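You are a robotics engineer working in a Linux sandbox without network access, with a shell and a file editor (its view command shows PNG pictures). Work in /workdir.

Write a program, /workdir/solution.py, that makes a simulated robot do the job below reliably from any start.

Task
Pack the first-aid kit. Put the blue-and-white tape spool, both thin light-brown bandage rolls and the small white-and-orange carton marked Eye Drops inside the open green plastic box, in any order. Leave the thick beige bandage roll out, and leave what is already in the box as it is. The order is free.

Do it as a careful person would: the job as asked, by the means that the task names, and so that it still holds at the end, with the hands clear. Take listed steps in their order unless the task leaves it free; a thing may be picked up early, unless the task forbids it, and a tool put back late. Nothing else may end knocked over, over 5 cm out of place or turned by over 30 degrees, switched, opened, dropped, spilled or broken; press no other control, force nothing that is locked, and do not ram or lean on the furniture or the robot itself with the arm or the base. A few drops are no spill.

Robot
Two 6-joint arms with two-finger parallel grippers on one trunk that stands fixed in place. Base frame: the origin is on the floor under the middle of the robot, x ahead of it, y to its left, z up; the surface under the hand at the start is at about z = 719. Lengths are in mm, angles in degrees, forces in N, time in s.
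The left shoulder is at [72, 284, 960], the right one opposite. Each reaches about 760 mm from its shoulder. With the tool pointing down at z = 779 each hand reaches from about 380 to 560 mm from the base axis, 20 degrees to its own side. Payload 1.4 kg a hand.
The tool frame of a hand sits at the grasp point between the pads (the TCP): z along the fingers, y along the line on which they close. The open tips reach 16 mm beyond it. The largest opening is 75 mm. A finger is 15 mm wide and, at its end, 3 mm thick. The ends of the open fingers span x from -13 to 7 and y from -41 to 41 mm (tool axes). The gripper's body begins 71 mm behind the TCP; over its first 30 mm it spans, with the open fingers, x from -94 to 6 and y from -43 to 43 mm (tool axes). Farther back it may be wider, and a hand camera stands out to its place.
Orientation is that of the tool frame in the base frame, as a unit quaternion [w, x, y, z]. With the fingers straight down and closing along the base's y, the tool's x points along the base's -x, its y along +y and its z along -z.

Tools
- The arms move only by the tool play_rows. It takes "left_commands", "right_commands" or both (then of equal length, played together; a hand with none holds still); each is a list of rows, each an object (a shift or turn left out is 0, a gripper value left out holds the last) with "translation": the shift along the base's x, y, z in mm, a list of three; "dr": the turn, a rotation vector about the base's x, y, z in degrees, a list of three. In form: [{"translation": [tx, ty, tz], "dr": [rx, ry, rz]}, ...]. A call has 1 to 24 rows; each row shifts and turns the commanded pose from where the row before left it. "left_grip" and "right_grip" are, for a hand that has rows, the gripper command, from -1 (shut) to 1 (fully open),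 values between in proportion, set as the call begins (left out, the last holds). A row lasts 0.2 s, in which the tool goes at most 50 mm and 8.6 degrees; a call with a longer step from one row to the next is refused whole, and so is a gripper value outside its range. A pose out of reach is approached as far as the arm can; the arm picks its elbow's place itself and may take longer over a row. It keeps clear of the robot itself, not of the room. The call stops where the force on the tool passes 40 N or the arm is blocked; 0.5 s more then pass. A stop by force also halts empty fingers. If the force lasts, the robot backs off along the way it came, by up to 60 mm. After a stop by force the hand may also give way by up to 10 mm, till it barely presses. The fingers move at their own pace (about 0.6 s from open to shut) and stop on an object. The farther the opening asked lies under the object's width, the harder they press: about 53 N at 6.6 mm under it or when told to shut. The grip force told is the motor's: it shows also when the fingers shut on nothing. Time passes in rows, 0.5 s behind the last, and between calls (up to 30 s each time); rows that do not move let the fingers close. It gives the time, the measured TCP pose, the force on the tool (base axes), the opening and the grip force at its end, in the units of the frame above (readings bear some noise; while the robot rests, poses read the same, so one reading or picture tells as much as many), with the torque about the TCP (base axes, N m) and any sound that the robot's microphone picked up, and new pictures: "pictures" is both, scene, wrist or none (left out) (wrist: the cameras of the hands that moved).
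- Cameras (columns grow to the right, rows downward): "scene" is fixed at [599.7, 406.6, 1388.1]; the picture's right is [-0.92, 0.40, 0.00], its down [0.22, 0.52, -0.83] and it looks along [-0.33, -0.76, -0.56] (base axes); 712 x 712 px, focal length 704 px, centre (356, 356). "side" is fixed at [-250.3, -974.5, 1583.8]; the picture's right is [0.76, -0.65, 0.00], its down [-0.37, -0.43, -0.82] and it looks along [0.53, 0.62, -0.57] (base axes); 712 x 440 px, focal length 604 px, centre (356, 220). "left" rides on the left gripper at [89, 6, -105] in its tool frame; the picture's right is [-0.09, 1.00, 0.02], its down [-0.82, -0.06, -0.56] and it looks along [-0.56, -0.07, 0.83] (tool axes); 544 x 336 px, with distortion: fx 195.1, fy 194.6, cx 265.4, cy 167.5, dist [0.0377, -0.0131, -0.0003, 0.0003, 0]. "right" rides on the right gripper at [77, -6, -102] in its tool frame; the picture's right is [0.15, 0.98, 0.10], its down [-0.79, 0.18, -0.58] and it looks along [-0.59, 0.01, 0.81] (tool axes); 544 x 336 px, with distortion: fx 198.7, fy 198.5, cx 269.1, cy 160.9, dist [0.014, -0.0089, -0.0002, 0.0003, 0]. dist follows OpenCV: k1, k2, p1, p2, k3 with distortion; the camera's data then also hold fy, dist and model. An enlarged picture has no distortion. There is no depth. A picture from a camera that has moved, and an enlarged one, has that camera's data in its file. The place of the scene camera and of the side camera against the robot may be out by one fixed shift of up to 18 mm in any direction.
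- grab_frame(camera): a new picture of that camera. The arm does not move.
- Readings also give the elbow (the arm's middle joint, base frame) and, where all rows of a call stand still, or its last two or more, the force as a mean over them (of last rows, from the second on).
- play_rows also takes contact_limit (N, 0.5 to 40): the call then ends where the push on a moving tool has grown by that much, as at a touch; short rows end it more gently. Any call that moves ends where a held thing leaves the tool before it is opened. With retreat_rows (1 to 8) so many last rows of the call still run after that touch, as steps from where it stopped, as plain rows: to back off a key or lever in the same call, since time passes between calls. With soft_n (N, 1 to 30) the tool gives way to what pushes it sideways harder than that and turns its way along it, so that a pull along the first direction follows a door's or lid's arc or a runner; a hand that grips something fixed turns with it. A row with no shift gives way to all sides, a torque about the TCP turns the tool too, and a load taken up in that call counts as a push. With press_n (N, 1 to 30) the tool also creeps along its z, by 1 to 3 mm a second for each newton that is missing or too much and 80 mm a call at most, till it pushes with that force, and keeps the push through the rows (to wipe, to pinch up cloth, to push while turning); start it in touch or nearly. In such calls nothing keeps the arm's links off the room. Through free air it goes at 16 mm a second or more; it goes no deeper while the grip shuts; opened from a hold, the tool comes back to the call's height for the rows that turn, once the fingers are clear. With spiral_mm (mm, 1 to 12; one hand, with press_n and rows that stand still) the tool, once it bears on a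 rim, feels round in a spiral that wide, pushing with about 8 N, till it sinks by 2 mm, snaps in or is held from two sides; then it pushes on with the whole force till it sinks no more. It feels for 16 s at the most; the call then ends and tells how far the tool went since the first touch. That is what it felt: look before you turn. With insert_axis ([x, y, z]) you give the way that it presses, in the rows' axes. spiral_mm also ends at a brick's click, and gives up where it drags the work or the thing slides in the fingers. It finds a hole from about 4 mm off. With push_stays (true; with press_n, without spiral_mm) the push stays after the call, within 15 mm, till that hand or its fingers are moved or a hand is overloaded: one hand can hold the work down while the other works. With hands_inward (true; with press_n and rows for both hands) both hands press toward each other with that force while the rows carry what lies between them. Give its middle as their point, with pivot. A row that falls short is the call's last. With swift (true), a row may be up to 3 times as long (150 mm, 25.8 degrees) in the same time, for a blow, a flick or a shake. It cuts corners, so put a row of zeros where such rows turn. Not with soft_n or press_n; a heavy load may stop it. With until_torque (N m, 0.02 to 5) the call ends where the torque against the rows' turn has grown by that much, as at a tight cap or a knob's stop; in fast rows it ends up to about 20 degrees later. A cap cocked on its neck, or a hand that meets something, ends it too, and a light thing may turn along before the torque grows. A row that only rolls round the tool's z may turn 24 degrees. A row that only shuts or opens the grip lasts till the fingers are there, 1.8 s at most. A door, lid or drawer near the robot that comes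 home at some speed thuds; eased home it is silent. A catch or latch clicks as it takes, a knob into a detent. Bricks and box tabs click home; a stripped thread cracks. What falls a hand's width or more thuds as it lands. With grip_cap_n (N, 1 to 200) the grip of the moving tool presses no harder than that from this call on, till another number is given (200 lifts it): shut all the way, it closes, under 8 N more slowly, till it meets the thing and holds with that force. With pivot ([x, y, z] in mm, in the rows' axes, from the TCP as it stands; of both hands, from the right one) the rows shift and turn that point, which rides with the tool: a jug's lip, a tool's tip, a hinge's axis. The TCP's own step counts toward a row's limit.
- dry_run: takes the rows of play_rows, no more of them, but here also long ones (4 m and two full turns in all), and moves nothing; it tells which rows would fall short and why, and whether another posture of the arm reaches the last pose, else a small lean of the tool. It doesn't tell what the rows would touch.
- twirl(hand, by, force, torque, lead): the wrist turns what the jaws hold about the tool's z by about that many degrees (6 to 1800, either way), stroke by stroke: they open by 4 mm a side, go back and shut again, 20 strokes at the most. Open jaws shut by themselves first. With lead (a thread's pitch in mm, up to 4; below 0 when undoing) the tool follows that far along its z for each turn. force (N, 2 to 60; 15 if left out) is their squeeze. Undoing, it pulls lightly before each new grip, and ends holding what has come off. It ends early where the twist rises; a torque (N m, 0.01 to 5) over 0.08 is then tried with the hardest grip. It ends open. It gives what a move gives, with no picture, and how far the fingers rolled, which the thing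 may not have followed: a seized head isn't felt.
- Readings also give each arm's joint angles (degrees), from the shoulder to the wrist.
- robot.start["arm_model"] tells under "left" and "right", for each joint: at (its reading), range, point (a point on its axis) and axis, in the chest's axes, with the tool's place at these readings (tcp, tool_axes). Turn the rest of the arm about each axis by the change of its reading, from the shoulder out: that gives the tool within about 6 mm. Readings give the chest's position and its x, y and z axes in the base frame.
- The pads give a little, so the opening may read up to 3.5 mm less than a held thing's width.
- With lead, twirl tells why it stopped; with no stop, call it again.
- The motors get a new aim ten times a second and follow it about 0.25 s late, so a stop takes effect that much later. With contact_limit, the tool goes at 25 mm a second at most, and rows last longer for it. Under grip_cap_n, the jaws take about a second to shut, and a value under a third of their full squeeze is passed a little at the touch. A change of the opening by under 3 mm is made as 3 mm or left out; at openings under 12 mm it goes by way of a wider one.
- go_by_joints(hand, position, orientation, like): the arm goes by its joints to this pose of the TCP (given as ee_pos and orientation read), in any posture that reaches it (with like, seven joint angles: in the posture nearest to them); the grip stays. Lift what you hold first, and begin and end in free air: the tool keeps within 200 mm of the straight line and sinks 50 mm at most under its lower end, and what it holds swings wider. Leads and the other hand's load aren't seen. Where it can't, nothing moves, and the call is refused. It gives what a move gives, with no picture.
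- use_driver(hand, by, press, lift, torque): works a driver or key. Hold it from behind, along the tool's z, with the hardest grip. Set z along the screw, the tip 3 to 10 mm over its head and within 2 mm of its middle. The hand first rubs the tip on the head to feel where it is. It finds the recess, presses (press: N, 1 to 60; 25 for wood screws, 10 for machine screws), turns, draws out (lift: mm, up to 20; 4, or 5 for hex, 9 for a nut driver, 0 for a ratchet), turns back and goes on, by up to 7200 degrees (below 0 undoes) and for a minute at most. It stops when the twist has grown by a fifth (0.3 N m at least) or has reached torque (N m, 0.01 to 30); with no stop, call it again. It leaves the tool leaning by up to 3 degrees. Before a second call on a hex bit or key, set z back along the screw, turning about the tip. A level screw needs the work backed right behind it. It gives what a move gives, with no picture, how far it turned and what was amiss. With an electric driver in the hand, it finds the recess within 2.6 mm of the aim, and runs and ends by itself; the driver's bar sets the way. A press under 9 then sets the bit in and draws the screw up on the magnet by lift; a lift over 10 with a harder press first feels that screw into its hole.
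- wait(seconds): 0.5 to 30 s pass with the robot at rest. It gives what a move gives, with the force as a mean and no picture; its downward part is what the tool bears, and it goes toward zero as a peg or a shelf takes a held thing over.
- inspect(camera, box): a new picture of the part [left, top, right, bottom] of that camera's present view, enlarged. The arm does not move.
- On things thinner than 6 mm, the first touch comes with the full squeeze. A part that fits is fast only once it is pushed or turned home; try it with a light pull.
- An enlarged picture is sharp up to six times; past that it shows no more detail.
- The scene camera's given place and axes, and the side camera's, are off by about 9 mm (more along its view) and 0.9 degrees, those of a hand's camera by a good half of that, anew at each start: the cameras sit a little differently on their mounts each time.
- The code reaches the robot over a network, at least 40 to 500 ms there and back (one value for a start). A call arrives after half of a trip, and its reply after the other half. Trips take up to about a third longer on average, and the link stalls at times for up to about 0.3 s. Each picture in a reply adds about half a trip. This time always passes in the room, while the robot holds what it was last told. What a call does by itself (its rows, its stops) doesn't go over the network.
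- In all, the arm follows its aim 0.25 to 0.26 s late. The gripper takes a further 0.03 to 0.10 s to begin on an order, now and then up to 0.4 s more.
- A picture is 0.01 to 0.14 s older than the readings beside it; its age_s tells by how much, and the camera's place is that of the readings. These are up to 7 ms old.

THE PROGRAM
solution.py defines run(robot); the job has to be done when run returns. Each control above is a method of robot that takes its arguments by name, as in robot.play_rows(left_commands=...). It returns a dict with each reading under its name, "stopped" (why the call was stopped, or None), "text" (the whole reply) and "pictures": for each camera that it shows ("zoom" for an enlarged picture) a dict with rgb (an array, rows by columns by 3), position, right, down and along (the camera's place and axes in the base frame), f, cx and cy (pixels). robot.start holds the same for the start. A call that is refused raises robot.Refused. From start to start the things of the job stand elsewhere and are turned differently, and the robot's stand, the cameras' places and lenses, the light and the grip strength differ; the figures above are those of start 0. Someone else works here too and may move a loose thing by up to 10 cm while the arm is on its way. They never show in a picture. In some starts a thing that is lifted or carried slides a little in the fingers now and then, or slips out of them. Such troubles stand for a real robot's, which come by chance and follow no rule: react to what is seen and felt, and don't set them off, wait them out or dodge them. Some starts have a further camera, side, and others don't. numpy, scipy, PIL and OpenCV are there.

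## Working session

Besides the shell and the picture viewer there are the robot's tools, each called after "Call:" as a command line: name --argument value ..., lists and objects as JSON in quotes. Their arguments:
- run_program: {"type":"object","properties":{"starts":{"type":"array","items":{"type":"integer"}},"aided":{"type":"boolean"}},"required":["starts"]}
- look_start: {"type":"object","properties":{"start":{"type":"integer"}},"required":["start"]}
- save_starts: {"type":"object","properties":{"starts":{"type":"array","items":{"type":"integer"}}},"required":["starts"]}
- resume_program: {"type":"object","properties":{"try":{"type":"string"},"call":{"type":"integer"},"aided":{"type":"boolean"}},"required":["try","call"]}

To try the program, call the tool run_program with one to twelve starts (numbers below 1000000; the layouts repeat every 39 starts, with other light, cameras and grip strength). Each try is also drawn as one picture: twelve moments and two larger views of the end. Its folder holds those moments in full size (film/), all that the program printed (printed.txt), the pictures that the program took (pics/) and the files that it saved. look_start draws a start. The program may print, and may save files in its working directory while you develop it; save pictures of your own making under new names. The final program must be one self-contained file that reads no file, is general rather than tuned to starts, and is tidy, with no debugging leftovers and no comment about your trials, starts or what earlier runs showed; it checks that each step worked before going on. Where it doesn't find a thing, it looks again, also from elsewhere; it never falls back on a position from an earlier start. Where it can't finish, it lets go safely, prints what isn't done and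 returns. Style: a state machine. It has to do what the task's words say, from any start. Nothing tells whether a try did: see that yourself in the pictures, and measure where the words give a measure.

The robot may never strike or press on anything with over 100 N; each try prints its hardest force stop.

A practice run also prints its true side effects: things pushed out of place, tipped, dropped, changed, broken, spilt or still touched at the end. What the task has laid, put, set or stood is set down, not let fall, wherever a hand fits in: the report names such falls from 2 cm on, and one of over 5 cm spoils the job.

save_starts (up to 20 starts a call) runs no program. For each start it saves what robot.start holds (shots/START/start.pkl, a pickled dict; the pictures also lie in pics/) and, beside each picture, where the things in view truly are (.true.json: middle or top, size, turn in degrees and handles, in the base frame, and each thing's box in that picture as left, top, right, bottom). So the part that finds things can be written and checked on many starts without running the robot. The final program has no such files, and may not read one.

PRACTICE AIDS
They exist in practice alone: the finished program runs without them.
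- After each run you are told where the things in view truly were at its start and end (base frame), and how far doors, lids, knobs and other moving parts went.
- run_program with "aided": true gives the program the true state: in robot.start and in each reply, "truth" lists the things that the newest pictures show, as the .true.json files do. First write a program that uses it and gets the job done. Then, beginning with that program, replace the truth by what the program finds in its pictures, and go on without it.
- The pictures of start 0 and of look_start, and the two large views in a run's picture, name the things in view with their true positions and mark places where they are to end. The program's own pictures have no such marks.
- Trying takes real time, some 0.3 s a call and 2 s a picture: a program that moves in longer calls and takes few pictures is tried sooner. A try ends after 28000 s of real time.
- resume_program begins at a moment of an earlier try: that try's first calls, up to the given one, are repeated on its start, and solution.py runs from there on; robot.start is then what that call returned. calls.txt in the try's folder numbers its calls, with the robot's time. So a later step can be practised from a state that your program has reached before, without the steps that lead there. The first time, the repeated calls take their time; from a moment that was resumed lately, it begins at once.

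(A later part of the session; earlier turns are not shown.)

Call:
run_program --starts '[20,21,22,23,24,25,26,27,28]' --aided false

```text
start 20: the program ran to its end; ended at 422 s after 198 calls; force stops 0; side effects: none; picture: runs/024_start20/film.png
truly, at the start (base frame, mm): tape spool middle [649.0, -346.0, 735.0], turned -133.0 degrees; first-aid box middle [544.0, -464.0, 759.0], turned -140.0 degrees; bandage roll middle [507.0, -220.0, 735.0]; bandage roll middle [445.0, -308.0, 734.0]; eye drop carton middle [316.0, -122.0, 737.0], turned -136.0 degrees; tablet strip middle [390.0, -474.0, 736.0], turned -140.0 degrees; plaster pack middle [384.0, -466.0, 728.0], turned -140.0 degrees; antiseptic bottle middle [492.0, -401.0, 738.0], turned -50.0 degrees; ointment tube middle [427.0, -531.0, 728.0], turned -44.0 degrees; tube cap middle [400.0, -559.0, 733.0], turned -44.0 degrees; medicine spoon middle [485.0, -474.0, 729.0], turned -138.0 degrees; bottle cap middle [525.0, -373.0, 737.0], turned -50.0 degrees; crepe bandage middle [468.0, -564.0, 744.0]; vitamin strip middle [520.0, -455.0, 728.0], turned -139.0 degrees; short tablet strip middle [549.0, -379.0, 741.0], turned 40.0 degrees; cut tablet strip middle [535.0, -407.0, 728.0], turned -140.0 degrees
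truly, at the end (base frame, mm): tape spool middle [486.0, -401.0, 762.0], turned -157.0 degrees; first-aid box middle [548.0, -466.0, 759.0], turned -139.0 degrees; bandage roll middle [568.0, -449.0, 768.0]; bandage roll middle [575.0, -532.0, 741.0]; eye drop carton middle [524.0, -463.0, 746.0], turned 130.0 degrees; tablet strip middle [390.0, -474.0, 736.0], turned -140.0 degrees; plaster pack middle [384.0, -466.0, 728.0], turned -140.0 degrees; antiseptic bottle middle [495.0, -404.0, 738.0], turned -49.0 degrees; ointment tube middle [427.0, -531.0, 728.0], turned -44.0 degrees; tube cap middle [400.0, -559.0, 733.0], turned -44.0 degrees; medicine spoon middle [488.0, -477.0, 729.0], turned -138.0 degrees; bottle cap middle [528.0, -376.0, 737.0], turned -49.0 degrees; crepe bandage middle [468.0, -564.0, 744.0]; vitamin strip middle [523.0, -458.0, 728.0], turned -138.0 degrees; short tablet strip middle [551.0, -382.0, 741.0], turned 41.0 degrees; cut tablet strip middle [538.0, -409.0, 728.0], turned -139.0 degrees

start 21: the program ran to its end; ended at 433 s after 208 calls; force stops 0; side effects: none; picture: runs/024_start21/film.png
truly, at the start (base frame, mm): tape spool middle [701.0, -252.0, 726.0], turned -122.0 degrees; first-aid box middle [625.0, -383.0, 750.0], turned -130.0 degrees; bandage roll middle [547.0, -148.0, 726.0]; bandage roll middle [501.0, -245.0, 725.0]; eye drop carton middle [323.0, -66.0, 728.0], turned -61.0 degrees; plaster pack middle [463.0, -407.0, 719.0], turned -154.0 degrees; tablet strip middle [467.0, -417.0, 727.0], turned -154.0 degrees; antiseptic bottle middle [563.0, -329.0, 729.0], turned -40.0 degrees; bottle cap middle [590.0, -296.0, 729.0], turned -40.0 degrees; ointment tube middle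 [520.0, -468.0, 719.0], turned -35.0 degrees; tube cap middle [498.0, -501.0, 724.0], turned -35.0 degrees; left bench drawer middle [212.0, -314.0, 584.0], slid to 0.0 (shut 0.0, open 330.0); short tablet strip middle [615.0, -299.0, 732.0], turned 49.0 degrees; medicine spoon middle [568.0, -403.0, 720.0], turned -129.0 degrees; cut tablet strip middle [606.0, -328.0, 719.0], turned -130.0 degrees; tablet strip middle [614.0, -220.0, 716.0], turned -37.0 degrees
truly, at the end (base frame, mm): tape spool middle [549.0, -326.0, 754.0], turned -122.0 degrees; first-aid box middle [621.0, -380.0, 750.0], turned -131.0 degrees; bandage roll middle [651.0, -435.0, 734.0]; bandage roll middle [659.0, -368.0, 759.0]; eye drop carton middle [590.0, -378.0, 737.0], turned 137.0 degrees; plaster pack middle [463.0, -407.0, 719.0], turned -154.0 degrees; tablet strip middle [467.0, -417.0, 727.0], turned -154.0 degrees; antiseptic bottle middle [560.0, -326.0, 729.0], turned -40.0 degrees; bottle cap middle [588.0, -293.0, 729.0], turned -40.0 degrees; ointment tube middle [520.0, -468.0, 719.0], turned -35.0 degrees; short tablet strip middle [612.0, -297.0, 732.0], turned 50.0 degrees; medicine spoon middle [564.0, -400.0, 720.0], turned -129.0 degrees; tube cap middle [498.0, -501.0, 724.0], turned -35.0 degrees; cut tablet strip middle [603.0, -326.0, 719.0], turned -131.0 degrees; left bench drawer middle [212.0, -314.0, 584.0], slid to 0.0 (shut 0.0, open 330.0); tablet strip middle [614.0, -220.0, 716.0], turned -37.0 degrees
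truly, parts that move: left bench drawer slides from 0 (shut) to 330 (open) mm: 0 at the start, 0 to 0 on the way, 0 at the end

start 22: the program ran to its end; ended at 418 s after 210 calls; force stops 0; side effects: none; picture: runs/024_start22/film.png
truly, at the start (base frame, mm): tape spool middle [699.0, -298.0, 729.0], turned 12.0 degrees; first-aid box middle [595.0, -422.0, 753.0], turned -137.0 degrees; bandage roll middle [546.0, -180.0, 729.0]; bandage roll middle [489.0, -271.0, 728.0]; eye drop carton middle [267.0, -241.0, 731.0], turned 171.0 degrees; tablet strip middle [432.0, -444.0, 730.0], turned -143.0 degrees; plaster pack middle [426.0, -435.0, 722.0], turned -143.0 degrees; tube cap middle [455.0, -524.0, 727.0], turned -42.0 degrees; ointment tube middle [481.0, -495.0, 722.0], turned -42.0 degrees; crepe bandage middle [523.0, -527.0, 738.0]; antiseptic bottle middle [540.0, -362.0, 732.0], turned -47.0 degrees; medicine spoon middle [536.0, -435.0, 723.0], turned -136.0 degrees; empty foil wrapper middle [575.0, -446.0, 726.0], its own corners [[557.0, -418.0, 725.0], [542.0, -444.0, 726.0], [592.0, -474.0, 725.0], [607.0, -447.0, 725.0]], 100% lying open; vitamin strip middle [570.0, -415.0, 722.0], turned -137.0 degrees; bottle cap middle [571.0, -332.0, 732.0], turned -47.0 degrees; cut tablet strip middle [583.0, -366.0, 722.0], turned -137.0 degrees
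truly, at the end (base frame, mm): tape spool middle [534.0, -356.0, 757.0], turned -5.0 degrees; first-aid box middle [595.0, -422.0, 753.0], turned -137.0 degrees; bandage roll middle [613.0, -475.0, 737.0]; bandage roll middle [632.0, -421.0, 762.0]; eye drop carton middle [565.0, -409.0, 740.0], turned 130.0 degrees; tablet strip middle [432.0, -444.0, 730.0], turned -143.0 degrees; plaster pack middle [426.0, -435.0, 722.0], turned -143.0 degrees; tube cap middle [455.0, -524.0, 727.0], turned -42.0 degrees; ointment tube middle [481.0, -495.0, 722.0], turned -42.0 degrees; crepe bandage middle [523.0, -527.0, 738.0]; antiseptic bottle middle [540.0, -361.0, 732.0], turned -47.0 degrees; medicine spoon middle [536.0, -435.0, 723.0], turned -136.0 degrees; empty foil wrapper middle [574.0, -446.0, 726.0], its own corners [[557.0, -418.0, 725.0], [541.0, -444.0, 726.0], [590.0, -474.0, 725.0], [607.0, -448.0, 725.0]], 100% lying open; vitamin strip middle [570.0, -414.0, 722.0], turned -137.0 degrees; cut tablet strip middle [583.0, -366.0, 722.0], turned -137.0 degrees; short tablet strip middle [596.0, -338.0, 735.0], turned 42.0 degrees

start 23: the program ran to its end; ended at 407 s after 206 calls; force stops 0; side effects: none; picture: runs/024_start23/film.png
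truly, at the start (base frame, mm): tape spool middle [686.0, -277.0, 737.0], turned 126.0 degrees; first-aid box middle [596.0, -413.0, 761.0], turned -137.0 degrees; bandage roll middle [548.0, -171.0, 736.0]; bandage roll middle [491.0, -262.0, 736.0]; eye drop carton middle [409.0, -181.0, 739.0], turned 23.0 degrees; tablet strip middle [431.0, -435.0, 737.0], turned -172.0 degrees; plaster pack middle [430.0, -425.0, 729.0], turned -172.0 degrees; tube cap middle [456.0, -515.0, 735.0], turned -42.0 degrees; ointment tube middle [482.0, -486.0, 730.0], turned -42.0 degrees; antiseptic bottle middle [541.0, -353.0, 739.0], turned -47.0 degrees; medicine spoon middle [538.0, -426.0, 730.0], turned -136.0 degrees; crepe bandage middle [524.0, -517.0, 745.0]; bottle cap middle [573.0, -323.0, 739.0], turned -47.0 degrees; vitamin strip middle [571.0, -406.0, 730.0], turned -137.0 degrees; empty foil wrapper middle [576.0, -437.0, 733.0], its own corners [[559.0, -408.0, 733.0], [543.0, -435.0, 733.0], [593.0, -465.0, 732.0], [608.0, -438.0, 732.0]], 100% lying open; cut tablet strip middle [585.0, -357.0, 729.0], turned -137.0 degrees
truly, at the end (base frame, mm): tape spool middle [533.0, -350.0, 764.0], turned 96.0 degrees; first-aid box middle [596.0, -413.0, 761.0], turned -138.0 degrees; bandage roll middle [611.0, -473.0, 744.0]; bandage roll middle [631.0, -410.0, 769.0]; eye drop carton middle [556.0, -398.0, 748.0], turned 25.0 degrees; tablet strip middle [431.0, -435.0, 737.0], turned -172.0 degrees; plaster pack middle [430.0, -425.0, 729.0], turned -172.0 degrees; tube cap middle [456.0, -515.0, 735.0], turned -42.0 degrees; ointment tube middle [482.0, -486.0, 730.0], turned -42.0 degrees; antiseptic bottle middle [541.0, -351.0, 739.0], turned -48.0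 degrees; medicine spoon middle [537.0, -425.0, 730.0], turned -136.0 degrees; crepe bandage middle [524.0, -517.0, 745.0]; bottle cap middle [573.0, -323.0, 739.0], turned -48.0 degrees; vitamin strip middle [571.0, -405.0, 730.0], turned -137.0 degrees; empty foil wrapper middle [575.0, -436.0, 733.0], its own corners [[558.0, -408.0, 733.0], [542.0, -434.0, 733.0], [592.0, -464.0, 731.0], [608.0, -437.0, 731.0]], 100% lying open; cut tablet strip middle [584.0, -356.0, 729.0], turned -137.0 degrees

start 24: the program ran to its end; ended at 402 s after 204 calls; force stops 0; side effects: none; picture: runs/024_start24/film.png
truly, at the start (base frame, mm): tape spool middle [702.0, -277.0, 729.0], turned -28.0 degrees; first-aid box middle [615.0, -394.0, 753.0], turned -131.0 degrees; bandage roll middle [539.0, -159.0, 729.0]; bandage roll middle [492.0, -256.0, 728.0]; eye drop carton middle [421.0, -37.0, 731.0], turned 129.0 degrees; tablet strip middle [462.0, -430.0, 730.0], turned -142.0 degrees; plaster pack middle [456.0, -421.0, 721.0], turned -142.0 degrees; antiseptic bottle middle [553.0, -340.0, 731.0], turned -40.0 degrees; tube cap middle [488.0, -511.0, 727.0], turned -35.0 degrees; ointment tube middle [510.0, -479.0, 722.0], turned -35.0 degrees; medicine spoon middle [558.0, -414.0, 722.0], turned -129.0 degrees; bottle cap middle [581.0, -307.0, 731.0], turned -40.0 degrees; crepe bandage middle [556.0, -506.0, 738.0]; vitamin strip middle [589.0, -389.0, 722.0], turned -130.0 degrees; short tablet strip middle [606.0, -310.0, 735.0], turned 49.0 degrees; cut tablet strip middle [597.0, -339.0, 722.0], turned -130.0 degrees
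truly, at the end (base frame, mm): tape spool middle [543.0, -342.0, 756.0], turned -39.0 degrees; first-aid box middle [616.0, -395.0, 753.0], turned -130.0 degrees; bandage roll middle [639.0, -385.0, 761.0]; bandage roll middle [654.0, -456.0, 735.0]; eye drop carton middle [582.0, -386.0, 740.0], turned -41.0 degrees; tablet strip middle [462.0, -430.0, 730.0], turned -142.0 degrees; plaster pack middle [456.0, -421.0, 721.0], turned -142.0 degrees; antiseptic bottle middle [554.0, -342.0, 731.0], turned -40.0 degrees; tube cap middle [488.0, -511.0, 727.0], turned -35.0 degrees; ointment tube middle [510.0, -479.0, 722.0], turned -35.0 degrees; medicine spoon middle [559.0, -415.0, 722.0], turned -129.0 degrees; bottle cap middle [581.0, -309.0, 731.0], turned -40.0 degrees; crepe bandage middle [556.0, -506.0, 738.0]; vitamin strip middle [591.0, -391.0, 722.0], turned -129.0 degrees; short tablet strip middle [607.0, -311.0, 735.0], turned 49.0 degrees; empty foil wrapper middle [598.0, -419.0, 725.0], its own corners [[577.0, -393.0, 725.0], [565.0, -422.0, 725.0], [618.0, -445.0, 724.0], [630.0, -417.0, 724.0]], 100% lying open

start 25: the program ran to its end; ended at 414 s after 206 calls; force stops 0; side effects: none; picture: runs/024_start25/film.png
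truly, at the start (base frame, mm): tape spool middle [675.0, -245.0, 730.0], turned 33.0 degrees; first-aid box middle [607.0, -354.0, 754.0], turned -131.0 degrees; bandage roll middle [532.0, -119.0, 730.0]; bandage roll middle [485.0, -215.0, 729.0]; eye drop carton middle [298.0, -19.0, 732.0], turned 96.0 degrees; tablet strip middle [449.0, -392.0, 731.0], turned -139.0 degrees; plaster pack middle [442.0, -383.0, 723.0], turned -140.0 degrees; tube cap middle [478.0, -470.0, 728.0], turned -35.0 degrees; ointment tube middle [501.0, -438.0, 723.0], turned -35.0 degrees; antiseptic bottle middle [545.0, -300.0, 733.0], turned -41.0 degrees; crepe bandage middle [546.0, -465.0, 739.0]; medicine spoon middle [550.0, -373.0, 724.0], turned -130.0 degrees; vitamin strip middle [581.0, -349.0, 723.0], turned -130.0 degrees; bottle cap middle [574.0, -267.0, 733.0], turned -41.0 degrees; empty foil wrapper middle [589.0, -379.0, 727.0], its own corners [[569.0, -353.0, 726.0], [556.0, -381.0, 727.0], [609.0, -405.0, 726.0], [622.0, -377.0, 726.0]], 100% lying open; cut tablet strip middle [589.0, -299.0, 723.0], turned -131.0 degrees
truly, at the end (base frame, mm): tape spool middle [536.0, -297.0, 758.0], turned 37.0 degrees; first-aid box middle [606.0, -354.0, 754.0], turned -131.0 degrees; bandage roll middle [623.0, -338.0, 763.0]; bandage roll middle [641.0, -414.0, 737.0]; eye drop carton middle [577.0, -346.0, 741.0], turned -44.0 degrees; tablet strip middle [449.0, -392.0, 731.0], turned -139.0 degrees; plaster pack middle [442.0, -383.0, 723.0], turned -140.0 degrees; tube cap middle [478.0, -470.0, 728.0], turned -35.0 degrees; ointment tube middle [501.0, -438.0, 723.0], turned -35.0 degrees; antiseptic bottle middle [544.0, -299.0, 733.0], turned -41.0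 degrees; crepe bandage middle [546.0, -465.0, 739.0]; medicine spoon middle [550.0, -373.0, 724.0], turned -130.0 degrees; vitamin strip middle [582.0, -350.0, 723.0], turned -130.0 degrees; bottle cap middle [572.0, -266.0, 733.0], turned -41.0 degrees; empty foil wrapper middle [588.0, -378.0, 726.0], its own corners [[567.0, -353.0, 726.0], [555.0, -382.0, 727.0], [609.0, -404.0, 725.0], [621.0, -375.0, 726.0]], 100% lying open; cut tablet strip middle [588.0, -299.0, 723.0], turned -131.0 degrees
truly, parts that move: left bench drawer slides from 0 (shut) to 330 (open) mm: 0 at the start, 0 to 0 on the way, 0 at the end

start 26: the program ran to its end; ended at 475 s after 214 calls; force stops 0; side effects: none; picture: runs/024_start26/film.png
truly, at the start (base frame, mm): tape spool middle [700.0, -256.0, 731.0], turned 145.0 degrees; first-aid box middle [611.0, -371.0, 755.0], turned -133.0 degrees; bandage roll middle [544.0, -134.0, 730.0]; bandage roll middle [493.0, -229.0, 730.0]; eye drop carton middle [330.0, -74.0, 733.0], turned 34.0 degrees; tablet strip middle [453.0, -398.0, 731.0], turned -160.0 degrees; plaster pack middle [450.0, -388.0, 723.0], turned -160.0 degrees; antiseptic bottle middle [551.0, -315.0, 733.0], turned -43.0 degrees; tube cap middle [479.0, -484.0, 729.0], turned -37.0 degrees; ointment tube middle [503.0, -453.0, 724.0], turned -37.0 degrees; medicine spoon middle [553.0, -389.0, 724.0], turned -131.0 degrees; bottle cap middle [580.0, -284.0, 733.0], turned -43.0 degrees; vitamin strip middle [585.0, -366.0, 724.0], turned -132.0 degrees; crepe bandage middle [547.0, -481.0, 740.0]; short tablet strip middle [605.0, -287.0, 737.0], turned 47.0 degrees; cut tablet strip middle [595.0, -316.0, 723.0],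 turned -133.0 degrees
truly, at the end (base frame, mm): tape spool middle [539.0, -314.0, 758.0], turned 125.0 degrees; first-aid box middle [609.0, -369.0, 755.0], turned -133.0 degrees; bandage roll middle [630.0, -357.0, 763.0]; bandage roll middle [638.0, -424.0, 737.0]; eye drop carton middle [569.0, -360.0, 742.0], turned 30.0 degrees; tablet strip middle [453.0, -398.0, 731.0], turned -160.0 degrees; plaster pack middle [450.0, -388.0, 723.0], turned -160.0 degrees; antiseptic bottle middle [551.0, -312.0, 733.0], turned -44.0 degrees; tube cap middle [479.0, -484.0, 729.0], turned -37.0 degrees; ointment tube middle [503.0, -453.0, 724.0], turned -37.0 degrees; medicine spoon middle [552.0, -388.0, 724.0], turned -132.0 degrees; bottle cap middle [580.0, -281.0, 733.0], turned -44.0 degrees; vitamin strip middle [584.0, -364.0, 724.0], turned -133.0 degrees; short tablet strip middle [604.0, -285.0, 737.0], turned 46.0 degrees; crepe bandage middle [547.0, -481.0, 740.0]; cut tablet strip middle [594.0, -314.0, 723.0], turned -133.0 degrees

start 27: the program ran to its end; ended at 473 s after 236 calls; force stops 0; side effects: none; picture: runs/024_start27/film.png
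truly, at the start (base frame, mm): tape spool middle [725.0, -173.0, 742.0], turned 55.0 degrees; first-aid box middle [647.0, -294.0, 766.0], turned -128.0 degrees; bandage roll middle [559.0, -63.0, 742.0]; bandage roll middle [517.0, -162.0, 741.0]; eye drop carton middle [369.0, -36.0, 744.0], turned 136.0 degrees; plaster pack middle [489.0, -332.0, 735.0], turned -131.0 degrees; tablet strip middle [497.0, -340.0, 743.0], turned -131.0 degrees; antiseptic bottle middle [582.0, -243.0, 745.0], turned -38.0 degrees; ointment tube middle [546.0, -384.0, 735.0], turned -32.0 degrees; tube cap middle [525.0, -417.0, 740.0], turned -32.0 degrees; medicine spoon middle [591.0, -316.0, 736.0], turned -126.0 degrees; short tablet strip middle [634.0, -210.0, 748.0], turned 52.0 degrees; cut tablet strip middle [626.0, -240.0, 735.0], turned -128.0 degrees; vitamin strip middle [621.0, -291.0, 735.0], turned -127.0 degrees; crepe bandage middle [593.0, -408.0, 751.0]; empty foil wrapper middle [630.0, -320.0, 739.0], its own corners [[609.0, -295.0, 738.0], [597.0, -324.0, 739.0], [651.0, -345.0, 738.0], [663.0, -316.0, 738.0]], 100% lying open
truly, at the end (base frame, mm): tape spool middle [579.0, -235.0, 770.0], turned 22.0 degrees; first-aid box middle [648.0, -292.0, 766.0], turned -129.0 degrees; bandage roll middle [689.0, -341.0, 749.0]; bandage roll middle [689.0, -277.0, 775.0]; eye drop carton middle [622.0, -287.0, 753.0], turned 142.0 degrees; plaster pack middle [489.0, -332.0, 735.0], turned -131.0 degrees; tablet strip middle [497.0, -340.0, 743.0], turned -131.0 degrees; antiseptic bottle middle [584.0, -241.0, 745.0], turned -38.0 degrees; ointment tube middle [546.0, -384.0, 735.0], turned -32.0 degrees; tube cap middle [525.0, -417.0, 740.0], turned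 -32.0 degrees; medicine spoon middle [591.0, -314.0, 736.0], turned -127.0 degrees; short tablet strip middle [637.0, -208.0, 748.0], turned 51.0 degrees; cut tablet strip middle [627.0, -238.0, 735.0], turned -128.0 degrees; vitamin strip middle [622.0, -289.0, 735.0], turned -128.0 degrees; crepe bandage middle [593.0, -408.0, 751.0]; empty foil wrapper middle [630.0, -319.0, 738.0], its own corners [[609.0, -294.0, 738.0], [598.0, -323.0, 739.0], [651.0, -344.0, 737.0], [663.0, -316.0, 737.0]], 100% lying open
truly, parts that move: left bench drawer slides from 0 (shut) to 330 (open) mm: 0 at the start, 0 to 0 on the way, 0 at the end

start 28: the program ran to its end; ended at 417 s after 209 calls; force stops 0; side effects: none; picture: runs/024_start28/film.png
truly, at the start (base frame, mm): tape spool middle [672.0, -246.0, 742.0], turned -3.0 degrees; first-aid box middle [588.0, -373.0, 766.0], turned -134.0 degrees; bandage roll middle [525.0, -135.0, 742.0]; bandage roll middle [473.0, -229.0, 741.0]; eye drop carton middle [418.0, 1.0, 744.0], turned 83.0 degrees; tablet strip middle [442.0, -400.0, 743.0], turned -133.0 degrees; plaster pack middle [434.0, -392.0, 734.0], turned -134.0 degrees; antiseptic bottle middle [530.0, -316.0, 744.0], turned -44.0 degrees; tube cap middle [455.0, -483.0, 740.0], turned -38.0 degrees; ointment tube middle [479.0, -452.0, 735.0], turned -38.0 degrees; medicine spoon middle [530.0, -390.0, 735.0], turned -132.0 degrees; short tablet strip middle [584.0, -289.0, 748.0], turned 46.0 degrees; vitamin strip middle [563.0, -367.0, 735.0], turned -133.0 degrees; cut tablet strip middle [573.0, -317.0, 735.0], turned -134.0 degrees; crepe bandage middle [523.0, -481.0, 751.0]; empty foil wrapper middle [569.0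, -398.0, 738.0], its own corners [[550.0, -371.0, 738.0], [536.0, -398.0, 738.0], [588.0, -425.0, 737.0], [602.0, -397.0, 737.0]], 100% lying open
truly, at the end (base frame, mm): tape spool middle [527.0, -320.0, 770.0], turned -18.0 degrees; first-aid box middle [586.0, -370.0, 766.0], turned -135.0 degrees; bandage roll middle [615.0, -364.0, 775.0]; bandage roll middle [615.0, -437.0, 748.0]; eye drop carton middle [539.0, -359.0, 753.0], turned 38.0 degrees; tablet strip middle [442.0, -400.0, 743.0], turned -133.0 degrees; plaster pack middle [434.0, -392.0, 734.0], turned -134.0 degrees; antiseptic bottle middle [529.0, -312.0, 744.0], turned -46.0 degrees; tube cap middle [455.0, -483.0, 740.0], turned -38.0 degrees; ointment tube middle [479.0, -452.0, 735.0], turned -38.0 degrees; medicine spoon middle [528.0, -387.0, 735.0], turned -133.0 degrees; short tablet strip middle [582.0, -287.0, 748.0], turned 44.0 degrees; vitamin strip middle [561.0, -365.0, 735.0], turned -134.0 degrees; crepe bandage middle [523.0, -481.0, 751.0]; empty foil wrapper middle [568.0, -395.0, 738.0], its own corners [[549.0, -368.0, 738.0], [535.0, -396.0, 738.0], [587.0, -422.0, 737.0], [601.0, -394.0, 737.0]], 100% lying open; tablet strip middle [587.0, -210.0, 732.0], turned -40.0 degrees
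```

```bash
cd /workdir/dev; cat > inbox.py <<'E'
import sys,numpy as np
for l in sys.stdin:
    s,*v=l.split();v=np.array(v,float);b,a=v[3:6],np.radians(v[6]);R=np.array([[np.cos(a),-np.sin(a),0],[np.sin(a),np.cos(a),0],[0,0,1]])
    P=(np.r_[v[:3],v[7:]].reshape(-1,3)-b)@R+[0,0,37]
    print(s,' '.join(f'{n}({p[0]:.0f},{p[1]:.0f},{p[2]:.0f})' for n,p in zip(('spool','roll','roll','carton'),P)),'IN' if (np.abs(P[:,:2])<[55,100]).all() and (P[:,2]<60).all() else 'CHECK')
E
python inbox.py <<'E'
20 486 -401 762 548 -466 759 -139 568 -449 768 575 -532 741 524 -463 746
21 549 -326 754 621 -380 750 -131 651 -435 734 659 -368 759 590 -378 737
22 534 -356 757 595 -422 753 -137 613 -475 737 632 -421 762 565 -409 740
23 533 -350 764 596 -413 761 -138 611 -473 744 631 -410 769 556 -398 748
24 543 -342 756 616 -395 753 -130 639 -385 761 654 -456 735 582 -386 740
25 536 -297 758 606 -354 754 -131 623 -338 763 641 -414 737 577 -346 741
26 539 -314 758 609 -369 755 -133 630 -357 763 638 -424 737 569 -360 742
27 579 -235 770 648 -292 766 -129 689 -341 749 689 -277 775 622 -287 753
28 527 -320 770 586 -370 766 -135 615 -364 775 615 -437 748 539 -359 753
E
cat ../runs/024_*/printed.txt; python -c "
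import cv2;print(cv2.imread('../runs/024_start27/film.png').shape)"; head -5 ../runs/024_start27/calls.txt | cut -c1-200; grep -il "slid\|slip\|thud\|left the" ../runs/024*/calls.txt
```

```text
20 spool(4,-90,40) roll(-26,0,46) roll(23,68,19) carton(16,-18,24) IN
21 spool(6,-90,41) roll(22,59,21) roll(-34,21,46) carton(19,-25,24) IN
22 spool(-0,-90,41) roll(23,51,21) roll(-28,25,46) carton(13,-30,24) IN
23 spool(5,-89,40) roll(29,55,20) roll(-28,21,45) carton(20,-38,24) IN
24 spool(6,-90,40) roll(-22,11,45) roll(22,68,19) carton(15,-32,24) IN
25 spool(3,-90,41) roll(-23,2,46) roll(22,66,20) carton(13,-27,24) IN
26 spool(8,-89,40) roll(-23,7,45) roll(20,59,19) carton(21,-35,24) IN
27 spool(-1,-89,41) roll(12,63,20) roll(-37,22,46) carton(12,-23,24) IN
28 spool(6,-77,41) roll(-25,16,46) roll(27,68,19) carton(25,-41,24) IN
(1000, 1280, 3)
1 9.6 s play_rows
2 15.2 s play_rows
3 17.0 s play_rows
4 17.2 s grab_frame
5 20.6 s play_rows
```

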